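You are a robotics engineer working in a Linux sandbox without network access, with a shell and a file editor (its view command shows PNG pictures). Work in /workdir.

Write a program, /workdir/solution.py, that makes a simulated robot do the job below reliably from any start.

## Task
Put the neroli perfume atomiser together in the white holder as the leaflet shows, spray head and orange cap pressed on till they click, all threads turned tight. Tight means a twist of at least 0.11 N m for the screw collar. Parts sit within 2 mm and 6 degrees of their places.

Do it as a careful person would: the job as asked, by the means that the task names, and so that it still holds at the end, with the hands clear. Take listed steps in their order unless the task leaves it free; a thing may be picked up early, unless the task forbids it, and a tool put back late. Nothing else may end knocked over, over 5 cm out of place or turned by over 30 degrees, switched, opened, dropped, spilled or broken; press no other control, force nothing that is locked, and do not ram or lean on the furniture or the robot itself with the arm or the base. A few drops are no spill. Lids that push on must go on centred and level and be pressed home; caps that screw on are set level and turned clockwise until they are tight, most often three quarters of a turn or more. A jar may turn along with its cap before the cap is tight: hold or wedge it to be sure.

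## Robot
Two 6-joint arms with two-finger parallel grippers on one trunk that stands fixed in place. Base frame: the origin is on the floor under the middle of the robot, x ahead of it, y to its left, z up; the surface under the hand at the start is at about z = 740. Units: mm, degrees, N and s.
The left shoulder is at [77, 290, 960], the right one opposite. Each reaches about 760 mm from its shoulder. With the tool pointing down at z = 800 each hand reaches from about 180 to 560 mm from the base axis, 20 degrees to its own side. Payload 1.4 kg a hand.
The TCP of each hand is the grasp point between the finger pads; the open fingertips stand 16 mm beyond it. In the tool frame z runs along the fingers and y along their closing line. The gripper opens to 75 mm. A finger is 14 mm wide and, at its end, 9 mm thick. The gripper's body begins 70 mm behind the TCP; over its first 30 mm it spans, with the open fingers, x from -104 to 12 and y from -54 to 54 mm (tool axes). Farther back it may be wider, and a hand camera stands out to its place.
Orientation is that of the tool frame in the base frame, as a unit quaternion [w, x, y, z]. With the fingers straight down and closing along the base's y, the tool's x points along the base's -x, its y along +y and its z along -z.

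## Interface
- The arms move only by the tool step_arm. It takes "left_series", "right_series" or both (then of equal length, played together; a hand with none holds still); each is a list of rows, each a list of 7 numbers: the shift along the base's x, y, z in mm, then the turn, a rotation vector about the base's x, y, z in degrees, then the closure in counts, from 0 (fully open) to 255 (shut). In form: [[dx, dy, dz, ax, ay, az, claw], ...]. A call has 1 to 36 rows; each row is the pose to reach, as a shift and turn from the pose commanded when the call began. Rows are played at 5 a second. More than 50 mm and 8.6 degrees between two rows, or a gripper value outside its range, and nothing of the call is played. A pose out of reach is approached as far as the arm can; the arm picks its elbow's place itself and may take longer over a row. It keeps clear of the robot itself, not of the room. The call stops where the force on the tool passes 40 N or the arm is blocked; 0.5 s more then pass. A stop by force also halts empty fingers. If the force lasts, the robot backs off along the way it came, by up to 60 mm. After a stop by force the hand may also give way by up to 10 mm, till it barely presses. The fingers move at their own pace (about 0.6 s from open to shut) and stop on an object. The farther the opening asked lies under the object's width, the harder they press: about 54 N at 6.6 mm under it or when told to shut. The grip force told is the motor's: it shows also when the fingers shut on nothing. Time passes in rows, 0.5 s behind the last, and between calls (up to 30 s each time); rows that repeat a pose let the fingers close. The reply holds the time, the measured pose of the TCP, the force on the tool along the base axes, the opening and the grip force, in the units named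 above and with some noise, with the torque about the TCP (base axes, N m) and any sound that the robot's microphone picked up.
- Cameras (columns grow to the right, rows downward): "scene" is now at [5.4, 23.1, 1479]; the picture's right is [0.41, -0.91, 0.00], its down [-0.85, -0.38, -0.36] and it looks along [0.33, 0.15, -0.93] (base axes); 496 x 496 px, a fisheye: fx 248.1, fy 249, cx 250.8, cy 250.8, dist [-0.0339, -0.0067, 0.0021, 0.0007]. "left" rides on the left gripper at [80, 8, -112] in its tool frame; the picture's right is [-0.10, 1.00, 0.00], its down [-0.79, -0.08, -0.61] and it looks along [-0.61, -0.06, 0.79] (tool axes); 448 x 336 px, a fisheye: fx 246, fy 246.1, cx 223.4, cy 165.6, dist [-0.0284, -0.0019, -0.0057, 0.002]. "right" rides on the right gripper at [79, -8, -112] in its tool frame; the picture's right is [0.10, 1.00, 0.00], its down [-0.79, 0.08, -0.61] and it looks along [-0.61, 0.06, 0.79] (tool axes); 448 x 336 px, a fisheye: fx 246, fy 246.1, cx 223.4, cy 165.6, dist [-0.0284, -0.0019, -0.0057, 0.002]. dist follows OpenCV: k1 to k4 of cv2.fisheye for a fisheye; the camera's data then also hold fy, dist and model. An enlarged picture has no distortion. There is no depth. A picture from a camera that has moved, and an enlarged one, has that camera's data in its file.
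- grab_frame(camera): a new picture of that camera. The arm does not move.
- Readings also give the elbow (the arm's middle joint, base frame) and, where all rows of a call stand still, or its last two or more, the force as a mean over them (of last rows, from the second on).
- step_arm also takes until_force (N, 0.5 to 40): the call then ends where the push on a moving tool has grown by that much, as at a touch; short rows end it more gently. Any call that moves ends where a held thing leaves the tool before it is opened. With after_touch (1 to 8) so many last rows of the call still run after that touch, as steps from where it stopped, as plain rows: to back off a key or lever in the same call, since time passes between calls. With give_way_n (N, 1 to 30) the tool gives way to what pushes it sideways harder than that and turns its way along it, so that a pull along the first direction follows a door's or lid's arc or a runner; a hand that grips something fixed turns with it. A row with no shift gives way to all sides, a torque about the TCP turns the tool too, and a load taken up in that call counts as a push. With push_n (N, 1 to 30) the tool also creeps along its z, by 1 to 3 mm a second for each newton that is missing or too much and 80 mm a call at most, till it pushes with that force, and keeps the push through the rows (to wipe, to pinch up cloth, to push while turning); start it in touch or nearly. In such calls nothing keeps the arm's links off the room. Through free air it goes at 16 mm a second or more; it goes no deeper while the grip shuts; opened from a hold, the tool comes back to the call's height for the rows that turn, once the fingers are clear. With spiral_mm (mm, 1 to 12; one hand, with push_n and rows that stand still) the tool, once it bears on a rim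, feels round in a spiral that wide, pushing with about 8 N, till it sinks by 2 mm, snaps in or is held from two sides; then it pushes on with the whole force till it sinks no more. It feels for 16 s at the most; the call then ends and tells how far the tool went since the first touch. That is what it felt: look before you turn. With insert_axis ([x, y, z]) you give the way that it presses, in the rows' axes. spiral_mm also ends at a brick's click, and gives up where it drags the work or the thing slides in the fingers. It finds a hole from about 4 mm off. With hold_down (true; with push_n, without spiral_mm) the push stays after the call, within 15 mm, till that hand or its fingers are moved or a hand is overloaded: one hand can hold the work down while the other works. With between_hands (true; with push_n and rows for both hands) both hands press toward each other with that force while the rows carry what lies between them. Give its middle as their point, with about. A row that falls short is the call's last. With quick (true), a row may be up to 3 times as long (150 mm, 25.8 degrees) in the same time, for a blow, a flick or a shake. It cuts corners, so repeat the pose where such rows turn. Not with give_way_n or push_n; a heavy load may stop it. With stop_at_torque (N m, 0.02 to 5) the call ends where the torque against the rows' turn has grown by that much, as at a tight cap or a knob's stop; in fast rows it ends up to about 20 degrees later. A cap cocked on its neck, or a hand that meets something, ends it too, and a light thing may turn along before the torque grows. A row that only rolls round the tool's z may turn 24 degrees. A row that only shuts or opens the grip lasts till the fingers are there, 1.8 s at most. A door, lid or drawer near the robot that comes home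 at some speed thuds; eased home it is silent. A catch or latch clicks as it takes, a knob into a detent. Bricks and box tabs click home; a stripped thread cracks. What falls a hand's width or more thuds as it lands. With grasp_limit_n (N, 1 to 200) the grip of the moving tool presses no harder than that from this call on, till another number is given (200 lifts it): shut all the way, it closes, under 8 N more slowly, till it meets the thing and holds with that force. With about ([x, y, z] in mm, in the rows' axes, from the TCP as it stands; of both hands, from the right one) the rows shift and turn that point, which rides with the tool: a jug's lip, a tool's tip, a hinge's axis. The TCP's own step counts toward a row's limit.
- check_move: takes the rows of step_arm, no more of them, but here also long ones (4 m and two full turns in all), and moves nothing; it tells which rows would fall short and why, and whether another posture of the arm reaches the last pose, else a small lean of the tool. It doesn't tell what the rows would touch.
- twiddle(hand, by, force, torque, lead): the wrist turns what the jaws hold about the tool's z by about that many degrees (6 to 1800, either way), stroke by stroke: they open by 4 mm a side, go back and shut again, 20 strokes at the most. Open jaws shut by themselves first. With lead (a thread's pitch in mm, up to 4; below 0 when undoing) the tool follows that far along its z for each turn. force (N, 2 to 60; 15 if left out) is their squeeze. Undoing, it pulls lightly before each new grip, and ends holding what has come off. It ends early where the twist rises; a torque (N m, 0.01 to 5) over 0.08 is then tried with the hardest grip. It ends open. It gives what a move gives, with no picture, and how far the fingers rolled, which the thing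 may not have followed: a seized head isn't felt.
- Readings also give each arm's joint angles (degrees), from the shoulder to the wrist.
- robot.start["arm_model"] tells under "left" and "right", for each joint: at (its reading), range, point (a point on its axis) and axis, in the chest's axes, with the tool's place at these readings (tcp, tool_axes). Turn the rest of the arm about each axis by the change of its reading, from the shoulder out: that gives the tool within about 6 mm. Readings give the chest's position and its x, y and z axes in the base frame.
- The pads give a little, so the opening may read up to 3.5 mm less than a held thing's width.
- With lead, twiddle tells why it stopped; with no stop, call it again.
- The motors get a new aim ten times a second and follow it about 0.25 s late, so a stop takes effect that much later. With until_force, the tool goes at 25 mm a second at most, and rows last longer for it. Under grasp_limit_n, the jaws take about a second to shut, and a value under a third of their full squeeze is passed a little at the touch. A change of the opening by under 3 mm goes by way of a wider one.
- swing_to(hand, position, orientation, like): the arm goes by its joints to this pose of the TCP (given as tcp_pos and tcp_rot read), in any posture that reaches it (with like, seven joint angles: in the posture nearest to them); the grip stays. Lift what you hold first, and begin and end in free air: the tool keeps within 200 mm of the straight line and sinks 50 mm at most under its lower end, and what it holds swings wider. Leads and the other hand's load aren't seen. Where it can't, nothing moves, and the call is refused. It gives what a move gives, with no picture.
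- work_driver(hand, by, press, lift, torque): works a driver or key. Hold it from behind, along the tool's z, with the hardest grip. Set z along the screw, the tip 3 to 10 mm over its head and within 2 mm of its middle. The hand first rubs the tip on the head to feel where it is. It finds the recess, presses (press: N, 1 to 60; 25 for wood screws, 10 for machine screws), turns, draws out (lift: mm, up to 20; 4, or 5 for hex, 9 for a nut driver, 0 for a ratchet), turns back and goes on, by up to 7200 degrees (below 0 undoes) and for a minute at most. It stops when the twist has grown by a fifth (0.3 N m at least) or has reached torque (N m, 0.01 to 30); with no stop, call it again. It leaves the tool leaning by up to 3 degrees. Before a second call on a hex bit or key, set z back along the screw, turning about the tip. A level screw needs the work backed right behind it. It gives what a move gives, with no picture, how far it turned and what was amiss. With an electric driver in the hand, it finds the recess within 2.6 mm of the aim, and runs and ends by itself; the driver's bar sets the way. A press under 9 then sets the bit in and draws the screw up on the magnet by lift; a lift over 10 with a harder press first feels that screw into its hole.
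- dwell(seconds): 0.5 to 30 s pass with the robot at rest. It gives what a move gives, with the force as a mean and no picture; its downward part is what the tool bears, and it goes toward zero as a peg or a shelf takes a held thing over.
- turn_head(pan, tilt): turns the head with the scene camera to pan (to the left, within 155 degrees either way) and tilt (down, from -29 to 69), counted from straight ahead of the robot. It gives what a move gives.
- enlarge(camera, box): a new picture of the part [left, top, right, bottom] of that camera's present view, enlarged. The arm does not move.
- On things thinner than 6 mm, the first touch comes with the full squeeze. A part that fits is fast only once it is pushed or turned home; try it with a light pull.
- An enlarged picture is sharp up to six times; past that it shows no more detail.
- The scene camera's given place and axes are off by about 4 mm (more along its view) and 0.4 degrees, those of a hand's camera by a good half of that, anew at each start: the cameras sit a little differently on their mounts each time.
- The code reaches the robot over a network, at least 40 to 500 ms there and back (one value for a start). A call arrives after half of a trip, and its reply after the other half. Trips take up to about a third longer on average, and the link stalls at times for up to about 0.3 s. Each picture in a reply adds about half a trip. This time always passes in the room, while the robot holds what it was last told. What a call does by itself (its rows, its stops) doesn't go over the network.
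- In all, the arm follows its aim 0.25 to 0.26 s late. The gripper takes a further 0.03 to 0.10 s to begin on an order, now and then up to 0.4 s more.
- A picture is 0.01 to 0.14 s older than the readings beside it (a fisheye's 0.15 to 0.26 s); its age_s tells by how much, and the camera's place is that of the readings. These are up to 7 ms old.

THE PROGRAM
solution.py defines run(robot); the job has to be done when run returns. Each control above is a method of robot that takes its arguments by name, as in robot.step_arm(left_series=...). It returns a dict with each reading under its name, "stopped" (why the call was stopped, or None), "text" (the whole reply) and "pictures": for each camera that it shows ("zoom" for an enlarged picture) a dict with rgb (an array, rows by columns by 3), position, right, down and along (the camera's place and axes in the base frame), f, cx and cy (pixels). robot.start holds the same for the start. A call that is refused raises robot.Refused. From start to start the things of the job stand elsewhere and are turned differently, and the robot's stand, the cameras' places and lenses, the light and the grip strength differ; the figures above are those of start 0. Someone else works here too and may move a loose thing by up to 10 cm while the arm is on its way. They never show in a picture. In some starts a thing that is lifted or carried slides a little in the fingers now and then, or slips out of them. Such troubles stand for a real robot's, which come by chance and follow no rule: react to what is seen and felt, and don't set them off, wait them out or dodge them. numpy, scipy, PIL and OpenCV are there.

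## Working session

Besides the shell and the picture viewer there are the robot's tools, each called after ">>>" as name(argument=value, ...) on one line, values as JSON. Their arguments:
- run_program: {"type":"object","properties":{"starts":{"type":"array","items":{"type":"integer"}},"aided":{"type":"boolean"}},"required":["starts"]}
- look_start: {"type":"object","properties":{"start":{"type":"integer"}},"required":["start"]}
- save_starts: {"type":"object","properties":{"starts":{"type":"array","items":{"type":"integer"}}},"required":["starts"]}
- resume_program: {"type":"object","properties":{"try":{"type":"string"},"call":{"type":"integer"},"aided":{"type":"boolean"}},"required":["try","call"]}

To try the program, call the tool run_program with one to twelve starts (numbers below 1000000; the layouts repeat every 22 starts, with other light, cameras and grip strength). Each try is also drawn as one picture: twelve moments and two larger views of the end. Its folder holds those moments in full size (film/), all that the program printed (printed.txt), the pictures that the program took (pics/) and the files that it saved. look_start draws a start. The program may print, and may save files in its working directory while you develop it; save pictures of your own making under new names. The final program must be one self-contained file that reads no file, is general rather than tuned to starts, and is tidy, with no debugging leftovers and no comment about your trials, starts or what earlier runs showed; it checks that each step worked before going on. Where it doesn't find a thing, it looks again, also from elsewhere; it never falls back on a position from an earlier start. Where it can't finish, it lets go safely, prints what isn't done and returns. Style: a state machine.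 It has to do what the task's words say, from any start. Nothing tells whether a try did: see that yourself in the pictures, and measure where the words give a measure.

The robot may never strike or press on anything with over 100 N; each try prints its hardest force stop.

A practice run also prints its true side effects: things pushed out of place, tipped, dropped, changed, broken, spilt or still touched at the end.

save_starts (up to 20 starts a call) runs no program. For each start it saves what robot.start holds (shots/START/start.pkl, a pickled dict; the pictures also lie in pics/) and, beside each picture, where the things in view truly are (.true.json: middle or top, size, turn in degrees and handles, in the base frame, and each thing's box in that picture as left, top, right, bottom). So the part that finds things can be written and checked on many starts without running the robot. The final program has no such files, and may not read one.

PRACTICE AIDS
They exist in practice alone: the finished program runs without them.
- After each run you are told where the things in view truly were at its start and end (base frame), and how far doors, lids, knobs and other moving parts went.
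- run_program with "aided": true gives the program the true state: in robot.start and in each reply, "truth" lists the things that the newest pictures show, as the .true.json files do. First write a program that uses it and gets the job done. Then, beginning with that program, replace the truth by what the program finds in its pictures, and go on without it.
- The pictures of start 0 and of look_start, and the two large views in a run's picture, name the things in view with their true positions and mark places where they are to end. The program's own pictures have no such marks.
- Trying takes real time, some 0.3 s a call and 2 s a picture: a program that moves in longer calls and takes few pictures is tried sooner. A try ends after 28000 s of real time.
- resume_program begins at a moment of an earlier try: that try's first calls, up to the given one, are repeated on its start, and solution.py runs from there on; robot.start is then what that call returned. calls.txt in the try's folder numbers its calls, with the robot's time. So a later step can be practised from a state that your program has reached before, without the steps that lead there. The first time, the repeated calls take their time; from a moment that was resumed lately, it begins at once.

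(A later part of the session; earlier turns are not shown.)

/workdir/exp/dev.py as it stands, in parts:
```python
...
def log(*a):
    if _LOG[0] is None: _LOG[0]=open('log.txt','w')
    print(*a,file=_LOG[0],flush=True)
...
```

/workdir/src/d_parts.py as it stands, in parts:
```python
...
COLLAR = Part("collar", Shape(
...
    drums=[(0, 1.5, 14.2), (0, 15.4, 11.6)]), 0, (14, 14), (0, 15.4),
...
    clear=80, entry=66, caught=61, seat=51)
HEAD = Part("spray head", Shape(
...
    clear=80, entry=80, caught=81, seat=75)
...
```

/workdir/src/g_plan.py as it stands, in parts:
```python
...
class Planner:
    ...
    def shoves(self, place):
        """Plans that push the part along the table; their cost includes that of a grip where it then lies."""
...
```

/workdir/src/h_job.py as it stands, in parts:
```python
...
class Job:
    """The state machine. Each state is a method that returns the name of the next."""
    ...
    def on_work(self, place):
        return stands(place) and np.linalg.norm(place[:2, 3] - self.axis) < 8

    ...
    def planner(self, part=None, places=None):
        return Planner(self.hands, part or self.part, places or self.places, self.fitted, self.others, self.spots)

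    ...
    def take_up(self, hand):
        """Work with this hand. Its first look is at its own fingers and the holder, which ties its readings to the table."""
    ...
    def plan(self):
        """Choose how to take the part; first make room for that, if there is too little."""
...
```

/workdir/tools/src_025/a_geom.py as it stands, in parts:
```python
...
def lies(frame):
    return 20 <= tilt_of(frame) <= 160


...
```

```bash
cd /workdir; sed -n 420,600p src/h_job.py; cat src/i_run.py; cat exp/r4.py exp/r1.py exp/dev.py; cat tools/dev.sh tools/mk.sh
```

```text
        hand.grip[1, 3] -= carry(hand.grip, part.middle)[1]
        if self.on_work(place):
            return "judge"
        hand.lift(14 - part.span[0] * stands(place))
        self.see_held()
        return "carry" if self.choice.spot is None else "set_down"

    def set_down(self):
        """Put the part on the chosen spot of the table."""
        hand, part, choice = self.hand, self.part, self.choice
        self.travel(raised(set_down_pose(part, hand.grip, choice.yaw, choice.lean, choice.spot), 25))
        hand.look_at_held(self.places)
        hand.lower(raised(set_down_pose(part, hand.grip, choice.yaw, choice.lean, choice.spot), -6), step=4)
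        self.places[part] = hand.tool @ hand.grip
        if part is not STAND:
            self.fallen[part] = carry(self.places[part], part.middle)
        log('set down', part.levels(self.places[part]), tilt_of(self.places[part]))
        self.let_go()
        return "finish" if self.retreats else "survey"

    def carry(self):
        self.travel(self.aligned(self.part.clear + 12))
        self.see_work()
        return "insert"

    def insert(self):
        """Lower the part onto the work; each new try aims a little differently."""
        hand, part = self.hand, self.part
        before = self.attempt("insert", 26)
        if before % 9 == 8 and part is not PUMP:
            return "put_aside"
        shift = turn(Z * (self.choice.yaw + 144 * before))[:2, 0] * 0.2 * (before % 9)
        above = self.aligned(part.entry + 4, shift)
        if hand.tool[2, 3] > above[2, 3] + 10:
            hand.reach(self.aligned(part.clear + 5), within=2, pace=10, tries=3)
            hand.lower(above)
        hand.reach(above, within=1.2, pace=10, tries=3)
        self.see_work()
        log('hover', twist_of(inverse(self.places[HOLDER]) @ hand.tool @ hand.grip))
        hand.reach(self.aligned(part.entry + 2.5, shift), within=0.9, pace=10)
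        hand.lower(self.aligned(part.seat - 0.5, shift), step=3.5, urge=1.5)
        hand.stay(push=1)
        return "judge"

    def judge(self):
        """See whether the held part has entered its fit."""
        part = self.part
        off, height = self.see_work()
        log('inserted', off, twist_of(inverse(self.places[HOLDER]) @ self.hand.tool @ self.hand.grip), 'pump', twist_of(inverse(self.places[HOLDER]) @ self.places.get(PUMP, np.eye(4)))[:2])
        if not self.hand.clicked and (height > part.caught or off > (4 if part is FLASK else 1.8) + 0.2 * self.attempts[part, "insert"]):
            return "back_off"
        self.places[part], self.fastened = raised(self.places[HOLDER], height), part in (FLASK, PUMP)
        return {COLLAR: "screw", HEAD: "press", CAP: "press"}.get(part, "release")

    def back_off(self):
        """Lift the part straight off the work, for another try."""
        hand, part = self.hand, self.part
        place = (hand.tool @ hand.grip)[:3, 3]
        height = part.clear if np.linalg.norm(place[:2] - self.axis) > 5 else part.entry
        hand.stay(push=0)
        hand.lift(max(self.places[HOLDER][2, 3] + height + 5 - place[2], 4))
        return "insert"

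    def screw(self):
        """Turn the collar, stroke by stroke, till it is down on its seat and the twist has risen."""
        hand, place, now_lean = self.hand, self.places[COLLAR], self.choice.lean
        hand.held = None
        clearance = self.clearance(*self.fitted, COLLAR)
        lean, yaws = plan_strokes(hand, place, clearance)
        if len(yaws) < 3:
            raise Hopeless("there is no room to turn the collar")
        log('strokes', lean, yaws[0], yaws[-1])
        now = stroke_yaws(hand, place, now_lean, self.choice.yaw, clearance) or [self.choice.yaw]
        for _ in range(6 + 300 // len(yaws)):
            tight = self.stroke(now)
            hand.open(40)
            height = self.see_fitted()
            log('stroke', tight, height, self.robot.truth.get('screw collar', {}).get('yaw'), self.robot.truth.get('screw collar', {}).get('centre'))
            if tight and height is not None and height < COLLAR.seat + 1.2:
                self.fastened = True
                return "release"
            yaw = heading(hand.tool[:3, 1]) - 90
            back = wrap(yaws[0] - yaw - 60) + 60
            shares = np.linspace(0, 1, int(np.hypot(back, lean - now_lean) / 7) + 3)[1:]
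            hand.follow([tool_on(COLLAR, place, yaw + back * share, now_lean + (lean - now_lean) * share) for share in shares])
            now_lean, now = lean, yaws
            hand.reach(tool_on(COLLAR, place, yaws[0], lean), within=2, tries=2)
            hand.shut(COLLAR.squeeze)
            if abs(hand.width - COLLAR.grip_width) > 4:
                raise Trouble("the fingers didn't close on the collar")
        raise Trouble("the collar doesn't get tight")

    def press(self):
        """Push harder, step by step, till the part clicks."""
        hand, start = self.hand, self.hand.reading
        for push in (7, 11, 15, 19, 23):
            if hand.clicked or np.linalg.norm((hand.reading - start)[:2, 3]) > 2 + push / 4:
                break
            if hand.play([start] * 5, push=push)["stopped"]:
                break
        hand.stay(push=1)
        log('pressed', push, hand.clicked)
        self.fastened = hand.clicked
        return "release" if self.fastened else "back_off"

    def release(self):
        self.let_go()
        return "verify"

    def verify(self):
        """With the fingers clear, see that the part sits on its seat."""
        part = self.part
        height = self.see_fitted()
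        log('placed', part.name, height)
        if height is None:
            self.lose(part, self.places[part][:3, 3])
            return "survey"
        if height > part.seat + 2.6 or not self.fastened:
            return "plan"
        self.todo.pop(0)
        self.fastened = False
        for hand in self.hands:
            hand.shunned.clear()
        return "survey" if self.todo else "finish"

    def regain(self):
        """Get clear after a trouble, and go on from what can be seen and felt."""
        hand, part = self.hand, self.part
        self.attempt("recover", 14)
        if hand is None:
            return "survey" if HOLDER in self.places else "start"
        hand.shunned.append(hand.tool)
        if hand.holding and not hand.clicked:
            hand.stay(push=0)
            hand.lift(30)
            if self.attempt("carry", 6) == 0 or part in (PUMP, STAND):
                return "carry" if self.choice.spot is None else "set_down"
            return "put_aside"
        self.fastened |= hand.holding
        lost, point = hand.held is not None, hand.tool[:3, 3]
        if lost:
            self.lose(part, point)
        elif hand.width < 70 and part is not STAND:
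            self.fallen[part] = point
        self.withdraw()
        return "inspect" if lost and part is not STAND and np.linalg.norm(point[:2] - self.axis) < 35 else "survey"

    def put_aside(self):
        """Choose a bare spot of the table for the held part."""
        hand, planner = self.hand, self.planner()
        lean = self.choice.grip.lean
        options = list(planner.set_downs(hand, hand.grip, hand.width + 2 * SPARE, lean))
        if not options:
            raise Hopeless(f"there is no room to put the {self.part.name} down")
        _, yaw, spot = min(options, key=lambda option: option[0])
        self.choice = self.choice._replace(yaw=yaw, lean=lean, spot=spot)
        return "set_down"

    def give_up(self):
        """Set down what is held, on a bare spot or else right where it is, and let go."""
        hand = self.hand
        self.retreats += 1
        if hand is None or self.retreats > 3:
            return "report"
        if hand.holding and not hand.clicked:
            if self.retreats == 1 and not self.on_work(hand.tool @ hand.grip):
                return "put_aside"
            hand.lower(raised(hand.tool, TABLE_Z - hand.tool[2, 3]))
        self.withdraw()
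        return "finish"

    def finish(self):
        self.park()
        return "report"

    def report(self):
        if self.todo:
            print("Not done: still to be fitted are the " + ", the ".join(part.name for part in self.todo) + ".")
        else:
            print("Done: the atomiser is put together.")


def run(robot):
    job, state = Job(robot), "start"
    while state:
        try:
            state = getattr(job, state)()
        except Exception as trouble:
            print(f"{state}: {trouble}")
            state = "give_up" if job.retreats or isinstance(trouble, Hopeless) or not job.todo else "regain"
def run(robot):
    REC[0]=robot=Rec(robot)
    job=Job(robot); state='start'; JOB[0]=job
    while state:
        checkpoint(job,state)
        try: state=getattr(job,state)()
        except Exception as e:
            log('TROUBLE',e); print(robot.n,state,str(e)[:70])
            if not isinstance(e,(Trouble,Hopeless)): log(traceback.format_exc()); print('EXC')
            state = "give_up" if job.retreats or isinstance(e, Hopeless) or not job.todo else "regain"
JOB=[None]

# practice only: tip the part over and let it go just after it was lifted, to exercise the recovery of lying parts
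import random,re
_rng=random.Random(os.getcwd()); _start=int(re.findall(r'start(\d+)',os.getcwd())[-1]) if 'start' in os.getcwd() else random.randrange(100)
_DROPS=[[FLASK,CAP],[FLASK,HEAD,CAP],[FLASK,COLLAR],[FLASK,PUMP,CAP],[FLASK,HEAD]][_start%5]
_LAST=_DROPS[-1]
_carry=Job.carry
def _dropping_carry(self):
    hand=self.hand; part=self.part
    if part not in _DROPS: return _carry(self)
    _DROPS.remove(part); hand.lift(30); clear=self.clearance(part); best=None
    for k in range(200):
        ang={FLASK:45,CAP:52,HEAD:65,COLLAR:72,PUMP:30}[part]
        tool=pose(turn(Z*_rng.uniform(0,360))@X*(55 if part is PUMP else 10))@about(hand.tool[:3,3],turn(turn(Z*_rng.uniform(0,360))@X*ang))@hand.tool
        c=clear.cost(tool,75)+100*(posture(hand.side,tool)[2]<12)+3*max(0,angle_between(tool[:3,2],-Z)-52)
        if best is None or c<best[0]: best=(c,tool)
        if c<1: break
    start=hand.tool; hand.reach(best[1],within=8,pace=15,tries=1)
    log('DROP',part.name,hand.tool[:3,3],best[0]); print('DROP',part.name)
    hand.step([[0]*6+[0]]*6); held=hand.held; hand.held=None; hand.claw=0.; hand.reach(raised(start,15),within=8,pace=15,tries=1)
    hand.claw=255.; hand.step([[0]*6+[255]]*4); hand.held=held
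    raise Trouble(f"the {part.name} slipped in the fingers")
Job.carry=_dropping_carry
_survey=Job.survey
def _short_survey(self):
    return "finish" if _LAST not in self.todo else _survey(self)
Job.survey=_short_survey
def run(robot):
    REC[0]=robot=Rec(robot)
    job=Job(robot); state='start'; JOB[0]=job
    while state:
        checkpoint(job,state)
        try: state=getattr(job,state)()
        except Exception as e:
            log('TROUBLE',e); print(robot.n,state,str(e)[:70])
            if not isinstance(e,(Trouble,Hopeless)): log(traceback.format_exc()); print('EXC')
            state = "give_up" if job.retreats or isinstance(e, Hopeless) or not job.todo else "regain"
JOB=[None]


# ======================= dev overlay (never in the final program)
import pickle, io, time, traceback, os, resource
np.set_printoptions(precision=1,suppress=True,linewidth=200)
_LOG=[None]; T0=time.time()
def log(*a):
    if _LOG[0] is None: _LOG[0]=open('log.txt','w')
    print(*a,file=_LOG[0],flush=True)
class Rec:
    def __init__(s,robot,n=0):
        s.r=robot; s.start=robot.start; s.Refused=robot.Refused; s.n=n; s.f=open('rec.pkl','wb'); s.tag=None; s.truth={}
        s.put('start',{},robot.start)
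    def put(s,name,kw,r):
        d={k:v for k,v in r.items() if k!='pictures'}
        d['pictures']={c:{k:v for k,v in p.items() if k!='rgb'} for c,p in r.get('pictures',{}).items()}
        for t in r.get('truth',[]) or []: s.truth[t['name']]=t
        pickle.dump(dict(n=s.n,name=name,kw=kw,r=d,tag=s.tag),s.f); s.f.flush()
        if name in('step_arm','twiddle','dwell'):
            for h in('left','right'):
                if h+'_series' in kw or kw.get('hand')==h:
                    rows=kw.get(h+'_series',[[]]); o={k:v for k,v in kw.items() if 'series' not in k}
                    extra=[l for l in r['text'].split('\n') if not l.startswith(('left_','right_','chest','clock','head pan')) and 'joints allow' not in l and 'stops so far' not in l]
                    log(f"  {s.n} {h[0]} {len(rows)}x{np.array(rows[-1])} {o or ''} -> {np.array(r[h+'_tcp_pos'])} F{np.array(r[h+'_contact_force'])} T{r[h+'_torque']} w{r[h+'_width']} g{r[h+'_grip_force']}",*extra)
    def __getattr__(s,name):
        def f(**kw):
            s.n+=1
            r=getattr(s.r,name)(**kw); s.put(name,kw,r); return r
        return f
REC=[None]
def overlay(P,shape,frame,blockers,text,name):
    im=(255*(P.rgb/255.)**0.7).astype(np.uint8); sc=1.5
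    im=cv2.resize(im,None,fx=sc,fy=sc,interpolation=cv2.INTER_CUBIC)
    for u,v in visible_edges(P,shape,frame,blockers,spacing=5)[1]: cv2.circle(im,(int(((u+.5)*sc-.5)*16),int(((v+.5)*sc-.5)*16)),14,(0,255,0),-1,cv2.LINE_AA,4)
    if P.width==448: im=im[::-1,::-1].copy()
    cv2.putText(im,text,(3,20),0,.7,(255,255,0),2,cv2.LINE_AA)
    k=0
    while os.path.exists(f'ov_{REC[0].n:03d}_{k}.jpg'): k+=1
    cv2.imwrite(f'ov_{REC[0].n:03d}_{k}.jpg',im[:,:,::-1])
_best_fit=best_fit
def best_fit(picture,thing,frame,spread,window,blockers,*a,**k):
    fit=_best_fit(picture,thing,frame,spread,window,blockers,*a,**k)
    d=twist_of(inverse(frame)@fit.frame)
    log(f'  {REC[0].n} fit {thing.name} s={fit.support:.2f} n={fit.count} d={d} sig={np.sqrt(np.diag(spread))} f={picture.focal[0]:.0f} dist={np.linalg.norm(frame[:3,3]):.0f}')
    overlay(picture,thing.shape,fit.frame,blockers,f'{REC[0].n} {thing.name} {fit.support:.2f}',thing.name)
    with open('fits.pkl','ab') as f: _Pk(f).dump(dict(n=REC[0].n,thing=thing.name,frame=frame,fit=fit.frame,support=fit.support,spread=spread,window=window,tag=REC[0].tag,
        pic=dict(rgb=picture.rgb.astype(np.uint8),position=picture.pose[:3,3],right=picture.pose[:3,0],down=picture.pose[:3,1],along=picture.pose[:3,2],f=picture.focal[0],cx=picture.centre[0],cy=picture.centre[1]),blockers=blockers))
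    return fit
def _names():
    d={}
    for k,v in globals().items():
        if k.startswith('_'): continue
        if isinstance(v,Thing): d[id(v)]=k; d[id(v.shape)]=k+'.shape'
        elif isinstance(v,type) and v.__module__==Thing.__module__: d[id(v)]=k
    for s in(-1,1): d[id(FINGER_SOLIDS[s])]=f'FINGER_SOLIDS[{s}]'
    d[id(REC[0])]='REC[0]'
    return d
class _Pk(pickle.Pickler):
    def __init__(s,f): super().__init__(f); s.names=_names()
    def persistent_id(s,o): return s.names.get(id(o))
class _Un(pickle.Unpickler):
    def persistent_load(s,p): return eval(p,globals())
def checkpoint(job,state):
    import gzip
    log(f'== {REC[0].n} {state} {job.part.name if job.todo else 0} t={time.time()-T0:.0f} rss={resource.getrusage(0).ru_maxrss//1024} cpu={time.process_time():.0f}'); REC[0].tag=state
    if state=='plan':
        b,job.backdrop=job.backdrop,None
        with gzip.open(f'ck_{REC[0].n:03d}_{state}.pk','wb',1) as f: _Pk(f).dump(job)
        job.backdrop=b
def restore(path):
    import gzip
    return _Un(gzip.open(path,'rb')).load()
NAMES={FLASK:'neroli flask',PUMP:'spray pump',COLLAR:'screw collar',HEAD:'spray head',CAP:'perfume overcap',STAND:'pump holder'}
_locate=locate
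_locate_part=locate_part
def _desc(thing,place): return None if place is None else (carry(place,thing.middle),round(facing(place)),round(tilt_of(place)))
_likeliest=likeliest
def likeliest(part,places,views,known):
    place=_likeliest(part,places,views,known); log(f'  {REC[0].n} likeliest of {len(places)} in {len(views)} views',_desc(part,place)); return place
def locate_part(picture,thing,middle,known,*a,**k):
    found=_locate_part(picture,thing,middle,known,*a,**k); place,worth=found[0][:2] if found else (None,0)
    t=REC[0].truth.get(NAMES.get(thing))
    log(f'  {REC[0].n} locate {thing.name} at {middle[:2]} ->',_desc(thing,place),f'{worth:.2f}',t and (t['centre'],t['yaw'],t['tilt']))
    with open('locs.pkl','ab') as f: _Pk(f).dump(dict(n=REC[0].n,thing=thing,middle=middle,known=known,place=place,worth=worth,truth=t,args=a,
        pic=dict(rgb=picture.rgb.astype(np.uint8),position=picture.pose[:3,3],right=picture.pose[:3,0],down=picture.pose[:3,1],along=picture.pose[:3,2],f=picture.focal[0],cx=picture.centre[0],cy=picture.centre[1])))
    return found
#!/bin/bash
cd /workdir; tools/mk.sh src/[a-h]_*.py exp/dev.py "$@"
#!/bin/bash
cd /workdir; cat "$@" > solution.py; python3 -m py_compile solution.py
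```

```bash
cd /workdir; cat src/f_hand.py src/d_parts.py
```

```text
# ---------------------------------------------------------------- a hand: where it truly is, its moves, its camera

class Trouble(Exception):
    """A step did not come out as it should."""


class Hopeless(Exception):
    """The job can't be finished."""


def claw_for(width):
    return float(np.clip(255 * (1 - width / 75), 0, 255))


def way_between(side, start, end, shares):
    """Poses on a way that sweeps round the arm's base and keeps the wrist's roll inside its range."""
    base = arm_base(side)
    parts = []
    for tool in (start, end):
        bearing = heading(tool[:3, 3] - base)
        yaw = wrap(heading(tool[:3, 1]) - 90 - bearing)
        parts.append((np.r_[turn(-Z * bearing) @ (tool[:3, 3] - base), bearing, yaw], turn(-Z * (bearing + yaw)) @ tool[:3, :3]))
    (first, first_rest), (last, last_rest) = parts
    rest = turn_vector(last_rest @ first_rest.T)
    poses = []
    for share in shares:
        *place, bearing, yaw = first + share * (last - first)
        poses.append(pose(base + turn(Z * bearing) @ place, turn(Z * (bearing + yaw)) @ turn(share * rest) @ first_rest))
    return poses


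def gap_between(a, b):
    """Distance (mm) and angle (degrees) between two poses."""
    return np.linalg.norm(a[:3, 3] - b[:3, 3]), np.linalg.norm(turn_vector(a[:3, :3] @ b[:3, :3].T))


class Hand:
    """One arm. A Kalman filter, fed by its camera, tracks how far the tool lies from its readings."""

    # Joint offsets, shift and turn of the arm's base, shift and turn of the tool, and errors that come and go.
    SIGMAS = np.r_[[1.3] * 3, [2.2] * 3, 9, 9, 3, 0.4, 0.4, 0.8, [1.5] * 3, [0.4] * 3, [1.2] * 3, [0.3] * 3]
    # What is added to the last of these when a picture shows that the tool has jumped in its play.
    SLACK = variances(*[0] * 18, 2.5, 2.5, 2.5, 0.4, 0.4, 0.4)
    # By how many degrees each joint trails its command.
    FRICTION = np.array([0.17, 0.32, 0.24, 0.2, 0.1, 0.12])
    # The torque (N m) that a joint gives for each degree it trails.
    STIFFNESS = np.radians([80, 80, 80, 10, 10, 10])

    def __init__(self, robot, side):
        self.robot, self.side = robot, side
        self.errors, self.spread = np.zeros(24), variances(*self.SIGMAS)
        self.reading = self.held = self.grip = self.held_width = None
        self.clicked = False
        self.note(robot.start)
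        self.command, self.claw, self.push = self.reading, 0.0, 0.0
        self.sag, self.drag = np.zeros(6), np.zeros(6)
        self.lens = Picture(robot.start["pictures"][side])
        self.given_mount = self.mount = inverse(self.reading) @ self.lens.pose
        self.anchored = self.saw_holder = False
        self.shunned = []

    @property
    def holding(self):
        return self.held is not None and self.grip_force > 2 and abs(self.width - self.held_width) < 2.5

    def note(self, reply):
        w, x, y, z = reply[self.side + "_tcp_rot"]
        self.moved_to(pose(reply[self.side + "_tcp_pos"], Rotation.from_quat([x, y, z, w]).as_matrix()))
        self.width, self.grip_force = reply[self.side + "_width"], reply[self.side + "_grip_force"]
        self.force = np.array(reply[self.side + "_contact_force"], float)
        self.torque = np.array(reply[self.side + "_torque"], float)
        self.clicked |= any(sound in reply.get("text", "") for sound in ("heard: snap", "heard: click"))
        return reply

    def moved_to(self, reading):
        if self.reading is not None:
            distance, angle = gap_between(reading, self.reading)
            keep = np.r_[np.ones(18), np.full(6, np.exp(-(distance + 3 * angle) / 120))]
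            self.errors = keep * self.errors
            self.spread = self.spread * np.outer(keep, keep) + np.diag((1 - keep ** 2) * self.SIGMAS ** 2)
        self.reading = reading

    def effects(self, reading):
        """The shift and turn of the tool, in the base's axes, that each error causes."""
        lever = adjoint(pose(reading[:3, 3] - arm_base(self.side)))
        return np.c_[joint_effects(self.side, reading), lever, np.kron(np.eye(2), reading[:3, :3]), np.eye(6)]

    @property
    def tool(self):
        error = self.effects(self.reading) @ self.errors
        return pose(self.reading[:3, 3] + error[:3], turn(error[3:]) @ self.reading[:3, :3])

    def reading_at(self, tool):
        reading = tool
        for _ in range(3):
            error = self.effects(reading) @ self.errors
            reading = pose(tool[:3, 3] - error[:3], turn(-error[3:]) @ tool[:3, :3])
        return reading

    def step(self, rows, **options):
        return self.note(self.robot.step_arm(**{self.side + "_series": np.array(rows).tolist()}, **options))

    def play(self, readings, push=None, **options):
        """Go through these poses, given as the readings would tell them.

        Each joint's command leads by its sag, its friction and what makes the tool push down by so many newtons.
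        Without a push the hand is in free air, and its sag is learnt from where it comes to rest.
        """
        start, last, commands = self.command, self.reading, []
        pushes = np.interp(np.arange(len(readings)), [-1, min(3, len(readings) - 1)], [self.push, push or 0])
        for goal, self.push in zip(readings, pushes):
            joints = joint_effects(self.side, goal)
            share = np.clip(joint_turns(joints, last, goal) / 0.2, -1, 1)
            self.drag, last = self.drag + np.abs(share) * (np.sign(share) * self.FRICTION - self.drag), goal
            load = -self.push * np.degrees(joints[2]) / 1000 / self.STIFFNESS
            self.command = with_joints_turned(self.side, goal, self.sag + self.drag + load)
            commands.append(self.command)
        distance, angle = gap_between(start, commands[0])
        commands[:0] = way_between(self.side, start, commands[0], np.linspace(0, 1, int(max(distance / 40, angle / 7)) + 2)[1:-1])
        try:
            reply = self.step([[*(command[:3, 3] - start[:3, 3]), *turn_vector(command[:3, :3] @ start[:3, :3].T), self.claw]
                               for command in commands], **options)
        except self.robot.Refused as refusal:
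            self.command = start
            raise Trouble(f"a move was refused: {refusal}") from refusal
        pressing = push is None and self.force[2] > 4 and (self.reading - last)[2, 3] > 2
        halted = reply["stopped"] or "out of reach" in reply["text"]
        astray = push is None and not halted and gap_between(self.reading, last)[0] > 30
        if "commanded pose is now the measured one" in reply["text"]:
            self.command, self.push, self.drag = self.reading, 0.0, np.zeros(6)
        elif halted or (astray and not pressing):
            self.command, self.push, self.drag = with_joints_turned(self.side, self.reading, self.sag), 0.0, np.zeros(6)
        elif push is None and not pressing:
            lag = self.drag + joint_turns(joints, self.reading, last)
            self.drag = np.clip(lag, -self.FRICTION, self.FRICTION)
            sag = self.sag + 0.7 * (lag - self.drag)
            self.sag = np.clip(sag, -2, 2)
            self.command = with_joints_turned(self.side, self.command, self.sag - sag)
        if pressing or astray:
            raise Trouble(f"the {self.side} hand met something on its way")
        if self.held and not self.holding:
            raise Trouble(f"the {self.held.name} slipped in the fingers")
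        return reply

    def follow(self, tools, **options):
        return self.play([self.reading_at(tool) for tool in tools], **options)

    def stay(self, push=None, **options):
        return self.play([self.reading] * (2 + int(abs(self.push - (push or 0)) / 3)), push, **options)

    def move(self, goal, pace=40.0, **options):
        """Move smoothly to a true pose, by at most pace mm a row."""
        end = self.reading_at(goal)
        probe = way_between(self.side, self.reading, end, np.linspace(0, 1, 7))
        steps = np.array([gap_between(a, b) for a, b in zip(probe, probe[1:])]).max(axis=0) * 6
        count = int(1.5 * max(steps[0] / pace, steps[1] / 7.0)) + 1
        shares = np.arange(1, count + 1) / count
        readings = way_between(self.side, self.reading, end, shares ** 2 * (3 - 2 * shares))
        reply = self.play(readings[:24], **options)
        return reply if reply["stopped"] or count <= 24 else self.move(goal, pace, **options)

    def reach(self, goal, within=3.0, pace=40.0, tries=4):
        """Move through free air till the tool is so near the goal; its height counts half, and a degree as 1.5 mm."""
        for _ in range(tries):
            miss = np.linalg.norm((goal[:3, 3] - self.tool[:3, 3]) * (1, 1, 0.5))
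            if max(miss, 1.5 * gap_between(goal, self.tool)[1]) < within:
                return
            reply = self.move(goal, pace)
            if reply["stopped"]:
                raise Trouble(f"the {self.side} hand was stopped on its way")

    def lower(self, goal, step=6.0, urge=0.0):
        """Go straight down to the goal in short steps that take out sideways errors; a stall is urged with so many N."""
        stalls = 0
        for _ in range(int((self.tool[2, 3] - goal[2, 3]) / step) + 9):
            above = self.tool[2, 3] - goal[2, 3]
            if above < 1.2:
                break
            reply = self.move(raised(goal, max(0, above - step)), pace=6, push=urge * stalls, until_force=12)
            stalls = stalls + 1 if above - (self.tool[2, 3] - goal[2, 3]) < 0.25 * min(step, above) else 0
            if reply["stopped"] or stalls > 1:
                break

    def lift(self, height):
        """Go straight up, slowly at first."""
        start = self.tool
        for _ in range(int(height / 20) + 5):
            done = self.tool[2, 3] - start[2, 3]
            if done > height - 2:
                break
            self.move(way_up(self.side, start, min(height, done + (10 if done < 5 else 24)))[1], pace=8)

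    def open(self, width):
        self.held = None
        if self.push:
            self.stay(push=0)
        self.claw = claw_for(width)
        self.step([[0] * 6 + [self.claw]] * 3)

    def shut(self, squeeze):
        self.claw = claw_for(0)
        for _ in range(4):
            self.step([[0] * 6 + [self.claw]] * 3, grasp_limit_n=squeeze)
            if self.grip_force > 0.5 * squeeze:
                break

    def picture(self, points, margin):
        """An enlarged picture around these points of the camera's frame, or None if they are out of view."""
        pixels = self.lens.project(points)
        size = np.array([self.lens.width, self.lens.height])
        spare = margin * self.lens.focal[0] / np.linalg.norm(points, axis=1).min()
        low, high = np.maximum(pixels.min(axis=0) - spare, 0), np.minimum(pixels.max(axis=0) + spare, size)
        if (high - low).min() < 12:
            return None
        half = np.clip((high - low).max() / 2, 40, size.min() / 2)
        middle = np.clip((low + high) / 2, half, size - half)
        box = [int(value) for value in (*(middle - half), *(middle + half))]
        picture = Picture(self.robot.enlarge(camera=self.side, box=box)["pictures"]["zoom"])
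        self.moved_to(picture.pose @ inverse(self.given_mount))
        return picture

    def close_up(self, point, radius):
        """An enlarged picture round a point of the base frame, with the camera's true pose."""
        picture = self.picture(carry(inverse(self.tool @ self.mount), [point]), radius)
        if picture is not None:
            picture.pose = self.tool @ self.mount
        return picture

    def overview(self):
        pictures = [self.picture(np.array([(side, -0.7, 1), (0, 0.3, 1)]), 0) for side in (-1, 1)]
        for picture in pictures:
            picture.pose = self.tool @ self.mount
        return Survey(pictures)

    def calibrate(self):
        """Find the camera's true place on the hand from the outline of the open fingers."""
        outline, given = finger_outline(self.width), inverse(self.given_mount)
        picture = self.picture(carry(given, np.array(outline.lines).reshape(-1, 3)), 3)
        frames = [given @ pose(depth * unit(self.given_mount[:3, 3])) for depth in (-6, -3, 0, 3, 6)]
        spread = adjoint(given) @ variances(2.5, 2.5, 2.5, 0.3, 0.3, 0.3) @ adjoint(given).T
        fits = [fit_shape([picture], outline, frame, near(given, spread), reaches=(5, 3, 2, 2))
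                for frame in search_shape(picture, outline, frames, 8, count=2)]
        best = max(fits, key=lambda fit: fit.support)
        if best.support > 0.5:
            self.mount = inverse(best.frame)

    def blockers(self, places, thing):
        """All that may hide the thing from the camera."""
        from_tool = inverse(self.mount)
        from_base = inverse(self.tool @ self.mount)
        found = [(FINGER_SOLIDS[sign], from_tool @ pose(Y * sign * self.width / 2), 1.0) for sign in (-1, 1)]
        found.append((PALM, from_tool, 0.0))
        found += [(other.shape, from_base @ place, 0.8) for other, place in places.items() if other not in (thing, self.held)]
        if self.held not in (None, thing):
            found.append((self.held.shape, from_tool @ self.grip, 1.0))
        return found

    def learn(self, slope, before, change, information):
        """Update the filter from a fit that moved a thing by change, whose covariance was before."""
        gain = self.spread @ slope.T @ np.linalg.inv(before)
        after = np.linalg.inv(np.linalg.inv(before) + information)
        self.errors = self.errors + gain @ change
        self.spread = self.spread - gain @ (before - after) @ gain.T

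    def look_at(self, thing, places, doubt, picture=None, least=0.45, enough=0):
        """Fit a thing that stands near its known place, with that covariance; its place, or None if it isn't seen.

        If not enough points of its edges can be in view, the known place stands.
        """
        def expected():
            slope = -adjoint(pose(-self.tool[:3, 3]) @ places[thing]) @ self.effects(self.reading)
            before = slope @ self.spread @ slope.T + doubt
            return inverse(self.tool @ self.mount) @ places[thing], slope, before
        frame, slope, before = expected()
        window = float(np.clip(3 * np.sqrt(np.linalg.eigvalsh(before[:3, :3]).max()), 4, 55))
        picture = picture or self.picture(carry(frame, thing.corners()), window)
        if picture is None:
            return None
        frame, slope, before = expected()
        blockers = self.blockers(places, thing)
        if len(visible_edges(picture, thing.shape, frame, blockers)[0]) < enough:
            return places[thing]
        fit = best_fit(picture, thing, frame, before, window, blockers)
        if fit.support < 0.62:
            wider = before + slope @ self.SLACK @ slope.T
            other = best_fit(picture, thing, frame, wider, window + 4, blockers)
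            if other.support > fit.support + 0.15:
                fit, before, self.spread = other, wider, self.spread + self.SLACK
        if fit.support < least:
            return None
        self.learn(slope, before, twist_of(inverse(frame) @ fit.frame), fit.information)
        return self.tool @ self.mount @ fit.frame

    def look_at_held(self, places, picture=None):
        """Measure how the held thing sits in the fingers, where it may have slid; whether it is there, or else hidden."""
        frame = inverse(self.mount) @ self.grip
        spread = adjoint(self.grip) @ variances(2.5, 0.8, 3, 1.2, 4, 1.2) @ adjoint(self.grip).T
        fits = []
        for scale in (1, 3):
            picture = picture or self.picture(carry(frame, self.held.corners()), 6 * scale)
            fits.append(best_fit(picture, self.held, frame, spread * scale ** 2, 7 * scale, self.blockers(places, self.held)))
            best, picture = max(fits, key=lambda fit: fit.support), None
            if best.count < 12:
                return True
            if best.support > 0.55:
                break
        if best.support > 0.45:
            self.grip = self.mount @ best.frame
        return best.support > 0.45


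def best_fit(picture, thing, frame, spread, window, blockers):
    """Search for the thing around a pose with this covariance and fit it there; more widely if that goes badly."""
    prior, fits = near(frame, spread), []
    usual = 0.9 * len(visible_edges(picture, thing.shape, frame, blockers)[0]) + 1
    shows = np.array([1, 1, bool(thing.period)])
    sizes, axes = np.linalg.eigh(spread[3:, 3:] * np.outer(shows, shows))
    for sigmas, count, reaches in ((2.5, 3, (6, 4, 3, 2, 2)), (4.5, 6, (12, 8, 5, 3, 2, 2))):
        steps = int(min(sigmas * np.sqrt(sizes[-1]), 90) / 3)
        frames = [frame @ about(thing.middle, turn(3 * step * axes[:, -1])) for step in range(-steps, steps + 1)]
        starts = [frame] + search_shape(picture, thing.shape, frames, window, blockers, count=count, blur=2.5)
        fits += [fit_shape([picture], thing.shape, start, prior, blockers, reaches) for start in starts]
        best = max(fits, key=lambda fit: fit.support * min(1, fit.count / usual) ** 0.5 - 0.005 * np.square(prior(fit.frame)).sum())
        if best.support > 0.62:
            break
    return best
# ---------------------------------------------------------------- the things, measured in mm

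def hull_planes(points):
    return np.unique(ConvexHull(points).equations.round(6), axis=0)


def label_lines(half_width, y, low, high):
    x = np.copysign(half_width, y)
    corners = [(x, y, low), (-x, y, low), (-x, y, high), (x, y, high)]
    return [(corners[k], corners[(k + 1) % 4]) for k in range(4)]


class Thing:
    """A thing's shape, its origin's height over the table, and its half size and span of heights from there."""

    def __init__(self, name, shape, foot, half_size, span, period=None):
        self.name, self.shape, self.foot = name, shape, foot
        self.half_size, self.span, self.period = half_size, span, period
        self.middle = Z * np.mean(span)

    def corners(self):
        x, y = self.half_size
        if self.period:
            outline = [(x, y), (-x, y), (-x, -y), (x, -y)]
        else:
            outline = [(x * np.cos(a), x * np.sin(a)) for a in np.radians(np.arange(0, 360, 30))]
        return np.array([(u, v, z) for z in self.span for u, v in outline])

    def levels(self, place):
        """The heights of its lowest and its highest point."""
        heights = carry(place, self.corners())[:, 2]
        return heights.min(), heights.max()

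    def resting(self, rotation, spot, level=TABLE_Z):
        """Its pose, turned like this, with its middle over the spot and its lowest point on that level."""
        place = pose(np.r_[spot[:2], 0] - rotation @ self.middle, rotation)
        return raised(place, level - self.levels(place)[0])


class Part(Thing):
    """A thing that the hands take.

    The fingertips grip it tip_height over its origin, with its axis pad_depth behind them; when it has fallen over,
    they grip it at one of the holds along its axis. It falls over when tilted by more than tipping. The other heights
    are those of its origin over the holder: where it clears the work, where it enters a close fit, under which it has
    entered that, and where it sits.
    """

    def __init__(self, *thing, grip_width, tip_height, pad_depth, squeeze, holds=(), tipping=0,
                 clear=0, entry=0, caught=0, seat=0):
        super().__init__(*thing)
        self.grip_width, self.tip_height, self.pad_depth = grip_width, tip_height, pad_depth
        self.squeeze, self.holds, self.tipping = squeeze, holds, tipping
        self.clear, self.entry, self.caught, self.seat = clear, entry, caught, seat


HOLDER = Thing("white holder", Shape(
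    lines=rectangle(42, 34.1, 0) + rectangle(24.5, 17.4, 0) + posts(42, 34.1, -27.4, 0) + rectangle(42, 34.1, -27.4),
    boxes=[((-42, -34.1, -27.4), (42, 34.1, 0)), ((-64, -11, -27.4), (64, 11, -23.4))]), 27.4, (42, 34), (-27.4, 0), 180)
STAND = Part("pump stand", Shape(
    lines=rectangle(32, 16, 82) + rectangle(32, 16, 73) + rectangle(32, 32, 5.5) + rectangle(32, 32, 0)
    + posts(32, 14, 5.5, 73) + posts(26.3, 14, 5.5, 73),
    boxes=[((-32, -16, 73), (32, 16, 82)), ((-32, -14, 0), (-26.3, 14, 82)), ((26.3, -14, 0), (32, 14, 82)),
           ((-32, -32, 0), (32, 32, 5.5))]),
    0, (32, 16), (0, 82), 180, grip_width=32, tip_height=70, pad_depth=7, squeeze=25)
FLASK = Part("flask", Shape(
    borders=label_lines(15.3, -15.1, 29.6, 52.5) + label_lines(15.3, 15.1, 29.6, 52.5),
    rounded=[((-22.1, -15, -1.1), (22.1, 15, 66), 3.7)], rings=[(80.9, 8.5), (80.9, 6.7)], walls=[(67, 80, 8.65)],
    boxes=[((-20.8, -13.7, 0.3), (20.8, 13.7, 64.7)), ((-18, -15, 4), (18, 15, 61))], drums=[(64, 80.9, 8.45)]),
    0, (22, 15), (0, 81), 180,
    grip_width=44, tip_height=33, pad_depth=14, squeeze=35, holds=(42, 56, 24), tipping=22,
    clear=0, entry=0, caught=-15, seat=-20)
PUMP = Part("pump", Shape(
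    rings=[(0.6, 8), (12.4, 5.85), (18.5, 1.75), (-69, 1.2)],
    walls=[(1.5, 12, 6.05), (13, 18.3, 1.95), (-14, -1, 4.7), (-68, -23, 1.2)],
    drums=[(0.5, 0.6, 8), (0, 12.4, 5.85), (0, 18.5, 1.75), (-15, 0, 4.7), (-69, 0, 1.2)]), 82, (8, 8), (-69, 19),
    grip_width=12, tip_height=5, pad_depth=4.5, squeeze=30, holds=(9,), clear=130, entry=78, caught=65, seat=61)
COLLAR = Part("collar", Shape(
    rings=[(0, 9.6), (0, 14.2), (1.5, 14.2), (15.4, 11.6), (15.4, 6.6)], walls=[(2, 15.4, 11.6)],
    drums=[(0, 1.5, 14.2), (0, 15.4, 11.6)]), 0, (14, 14), (0, 15.4),
    grip_width=23, tip_height=6.5, pad_depth=4.5, squeeze=28, holds=(10,), tipping=62,
    clear=80, entry=66, caught=61, seat=51)
HEAD = Part("spray head", Shape(
    rings=[(0, 3.6), (0, 7.1), (13.6, 6.85)], walls=[(0, 13, 7.1)], drums=[(0, 13.6, 6.85), (0, 13, 7.1)]), 0, (7, 7), (0, 14),
    grip_width=14, tip_height=4, pad_depth=5, squeeze=40, holds=(9,), tipping=44,
    clear=80, entry=80, caught=81, seat=75)
CAP = Part("orange cap", Shape(
    rings=[(0, 11.8), (0, 13.05), (0, 14.95), (42.4, 14.6)], walls=[(0, 41.5, 14.95)], drums=[(0, 42.4, 14.6), (0, 41.5, 14.95)]),
    0, (15, 15), (0, 42.6),
    grip_width=30, tip_height=18, pad_depth=12, squeeze=40, holds=(25,), tipping=34,
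    clear=90, entry=67.3, caught=61, seat=53.3)
PARTS = [FLASK, PUMP, COLLAR, HEAD, CAP]
# The tilt of the parts whose axis is not level when they lie on the table.
LYING_TILT = {PUMP: 85, COLLAR: 101}

# A finger in the tool frame, by levels: z, its far edge's x, its thickness. Its near edge runs straight.
FINGER_LEVELS = [(16.0, -7.7, 3.2), (-11.4, -32.4, 8.0), (-33.1, -52.0, 17.1), (-62.0, -100.0, 28.0)]
FINGER_NEAR_X, FINGER_TIP_Z = 5.7, 16.0
# How far a finger's far edge may touch things, by levels: z and x.
FINGER_REACH = [(-60.0, -104.0), (-45.0, -90.0), (-17.0, -60.0), (3.5, -34.0), (16.0, -7.7)]


def finger_solid(sign):
    corners = [[(x, sign * y, z) for x in (far, FINGER_NEAR_X) for y in (0.4, thick)] for z, far, thick in FINGER_LEVELS]
    return Shape(hulls=[hull_planes(a + b) for a, b in zip(corners, corners[1:])])


FINGER_SOLIDS = {sign: finger_solid(sign) for sign in (-1, 1)}
PALM = Shape(boxes=[((-104, -43, -100), (12, 43, -66))])


def finger_outline(width):
    """The outline of the open fingers as the hand's camera sees it."""
    lines = []
    for sign in (-1, 1):
        def at(x, out, z):
            return x, sign * (width / 2 + out), z
        lines += [(at(5.67, 3.46, 14.48), at(5.67, 8.05, -11.43)), (at(5.67, 8.05, -11.43), at(5.67, 17.12, -33.14)),
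                  (at(5.67, 1.00, 15.98), at(5.67, 2.85, 15.98)), (at(4.65, 0.48, 15.98), at(-7.74, 0.48, 15.98)),
                  (at(-9.59, 0.48, 13.93), at(-44.61, 2.51, -24.98))]
    return Shape(lines=lines)


@functools.lru_cache(maxsize=None)
def hand_points(width):
    """Points on the outside of the fingers, the palm and the camera, in the tool frame."""
    points = []
    heights, _, thicknesses = np.array(FINGER_LEVELS[::-1]).T
    for z in np.r_[np.arange(16, 4, -2.5), np.arange(3.5, -63, -4), -72]:
        far, thick = np.interp(z, *np.array(FINGER_REACH).T), max(np.interp(z, heights, thicknesses), 8)
        for x in np.linspace(far, FINGER_NEAR_X, int((FINGER_NEAR_X - far) / 14) + 2):
            points += [(x, sign * (width / 2 + out), z) for sign in (-1, 1) for out in (0, thick)]
    points += [(x, y, z) for x in np.linspace(-104, 12, 8) for y in np.linspace(-43, 43, 7) for z in (-70, -85, -100)]
    points += [(x, 0, -118) for x in (20, 35, 50, 65)]
    points += [(x, y, z) for x, z in ((70, -120), (88, -106), (102, -124)) for y in (-20, -7, 7, 20)]
    return np.array(points, float)
```

```bash
cd /workdir; cat > exp/r6.py <<'EOF'

# practice only: shove each fallen part once on odd starts, to exercise that state
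_plan=Job.plan
_SHOVED=set()
def _forced_plan(self):
    part,place=self.part,self.places[self.part]
    if part in self.fallen and part not in _SHOVED and not self.on_work(place) and (lies(place) or part in (HEAD,COLLAR)) and _start%2:
        _SHOVED.add(part)
        shove=min(self.planner().shoves(place),key=lambda plan:plan.cost,default=None)
        log('forced shove',shove and (shove.cost,shove.hand.side,shove.grip))
        if shove:
            self.choice=shove; self.take_up(shove.hand); return "approach"
    return _plan(self)
Job.plan=_forced_plan
EOF
tools/dev.sh exp/r4.py exp/r6.py; ls runs; df -h /workdir | tail -1; free -m
```

```text
002_start1
003_start0
004_start3
005_start3
006_start0
006_start1
006_start10
006_start2
006_start4
006_start5
006_start6
006_start7
006_start8
006_start9
007_start0
008_start18
009_start3
010_start3
011_start3
012_start3
013_start0
013_start6
014_start0
014_start1
014_start10
014_start12
014_start4
014_start5
014_start6
014_start7
015_start0
015_start1
015_start10
015_start11
015_start13
015_start14
015_start2
015_start7
015_start8
015_start9
016_start10
016_start14
016_start15
016_start16
016_start17
016_start18
016_start19
016_start2
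016_start7
016_start9
017_start14
017_start17
017_start19
017_start2
017_start22
017_start25
017_start26
017_start27
017_start28
017_start34
020_start34
020_start45
020_start47
020_start48
020_start49
020_start50
020_start51
020_start52
020_start53
020_start56
021_start34
021_start44
021_start46
021_start47
021_start50
021_start54
021_start57
021_start58
021_start59
021_start60
021_start61
021_start63
022_start0
022_start3
023_start66
023_start67
023_start68
023_start70
023_start71
023_start72
023_start73
023_start74
023_start75
023_start77
023_start78
023_start83
024_start88
024_start89
024_start90
024_start91
024_start92
024_start93
024_start94
024_start95
024_start96
024_start97
025_start100
025_start101
025_start102
025_start103
025_start104
025_start105
025_start106
025_start107
025_start110
025_start113
026_start111
026_start112
026_start122
026_start123
026_start124
026_start125
026_start126
026_start127
026_start128
026_start129
/dev/vda        252G   18G   64G  22% /
               total        used        free      shared  buff/cache   available
Mem:            3987         368        3343          13         522        3618
Swap:              0           0           0
```

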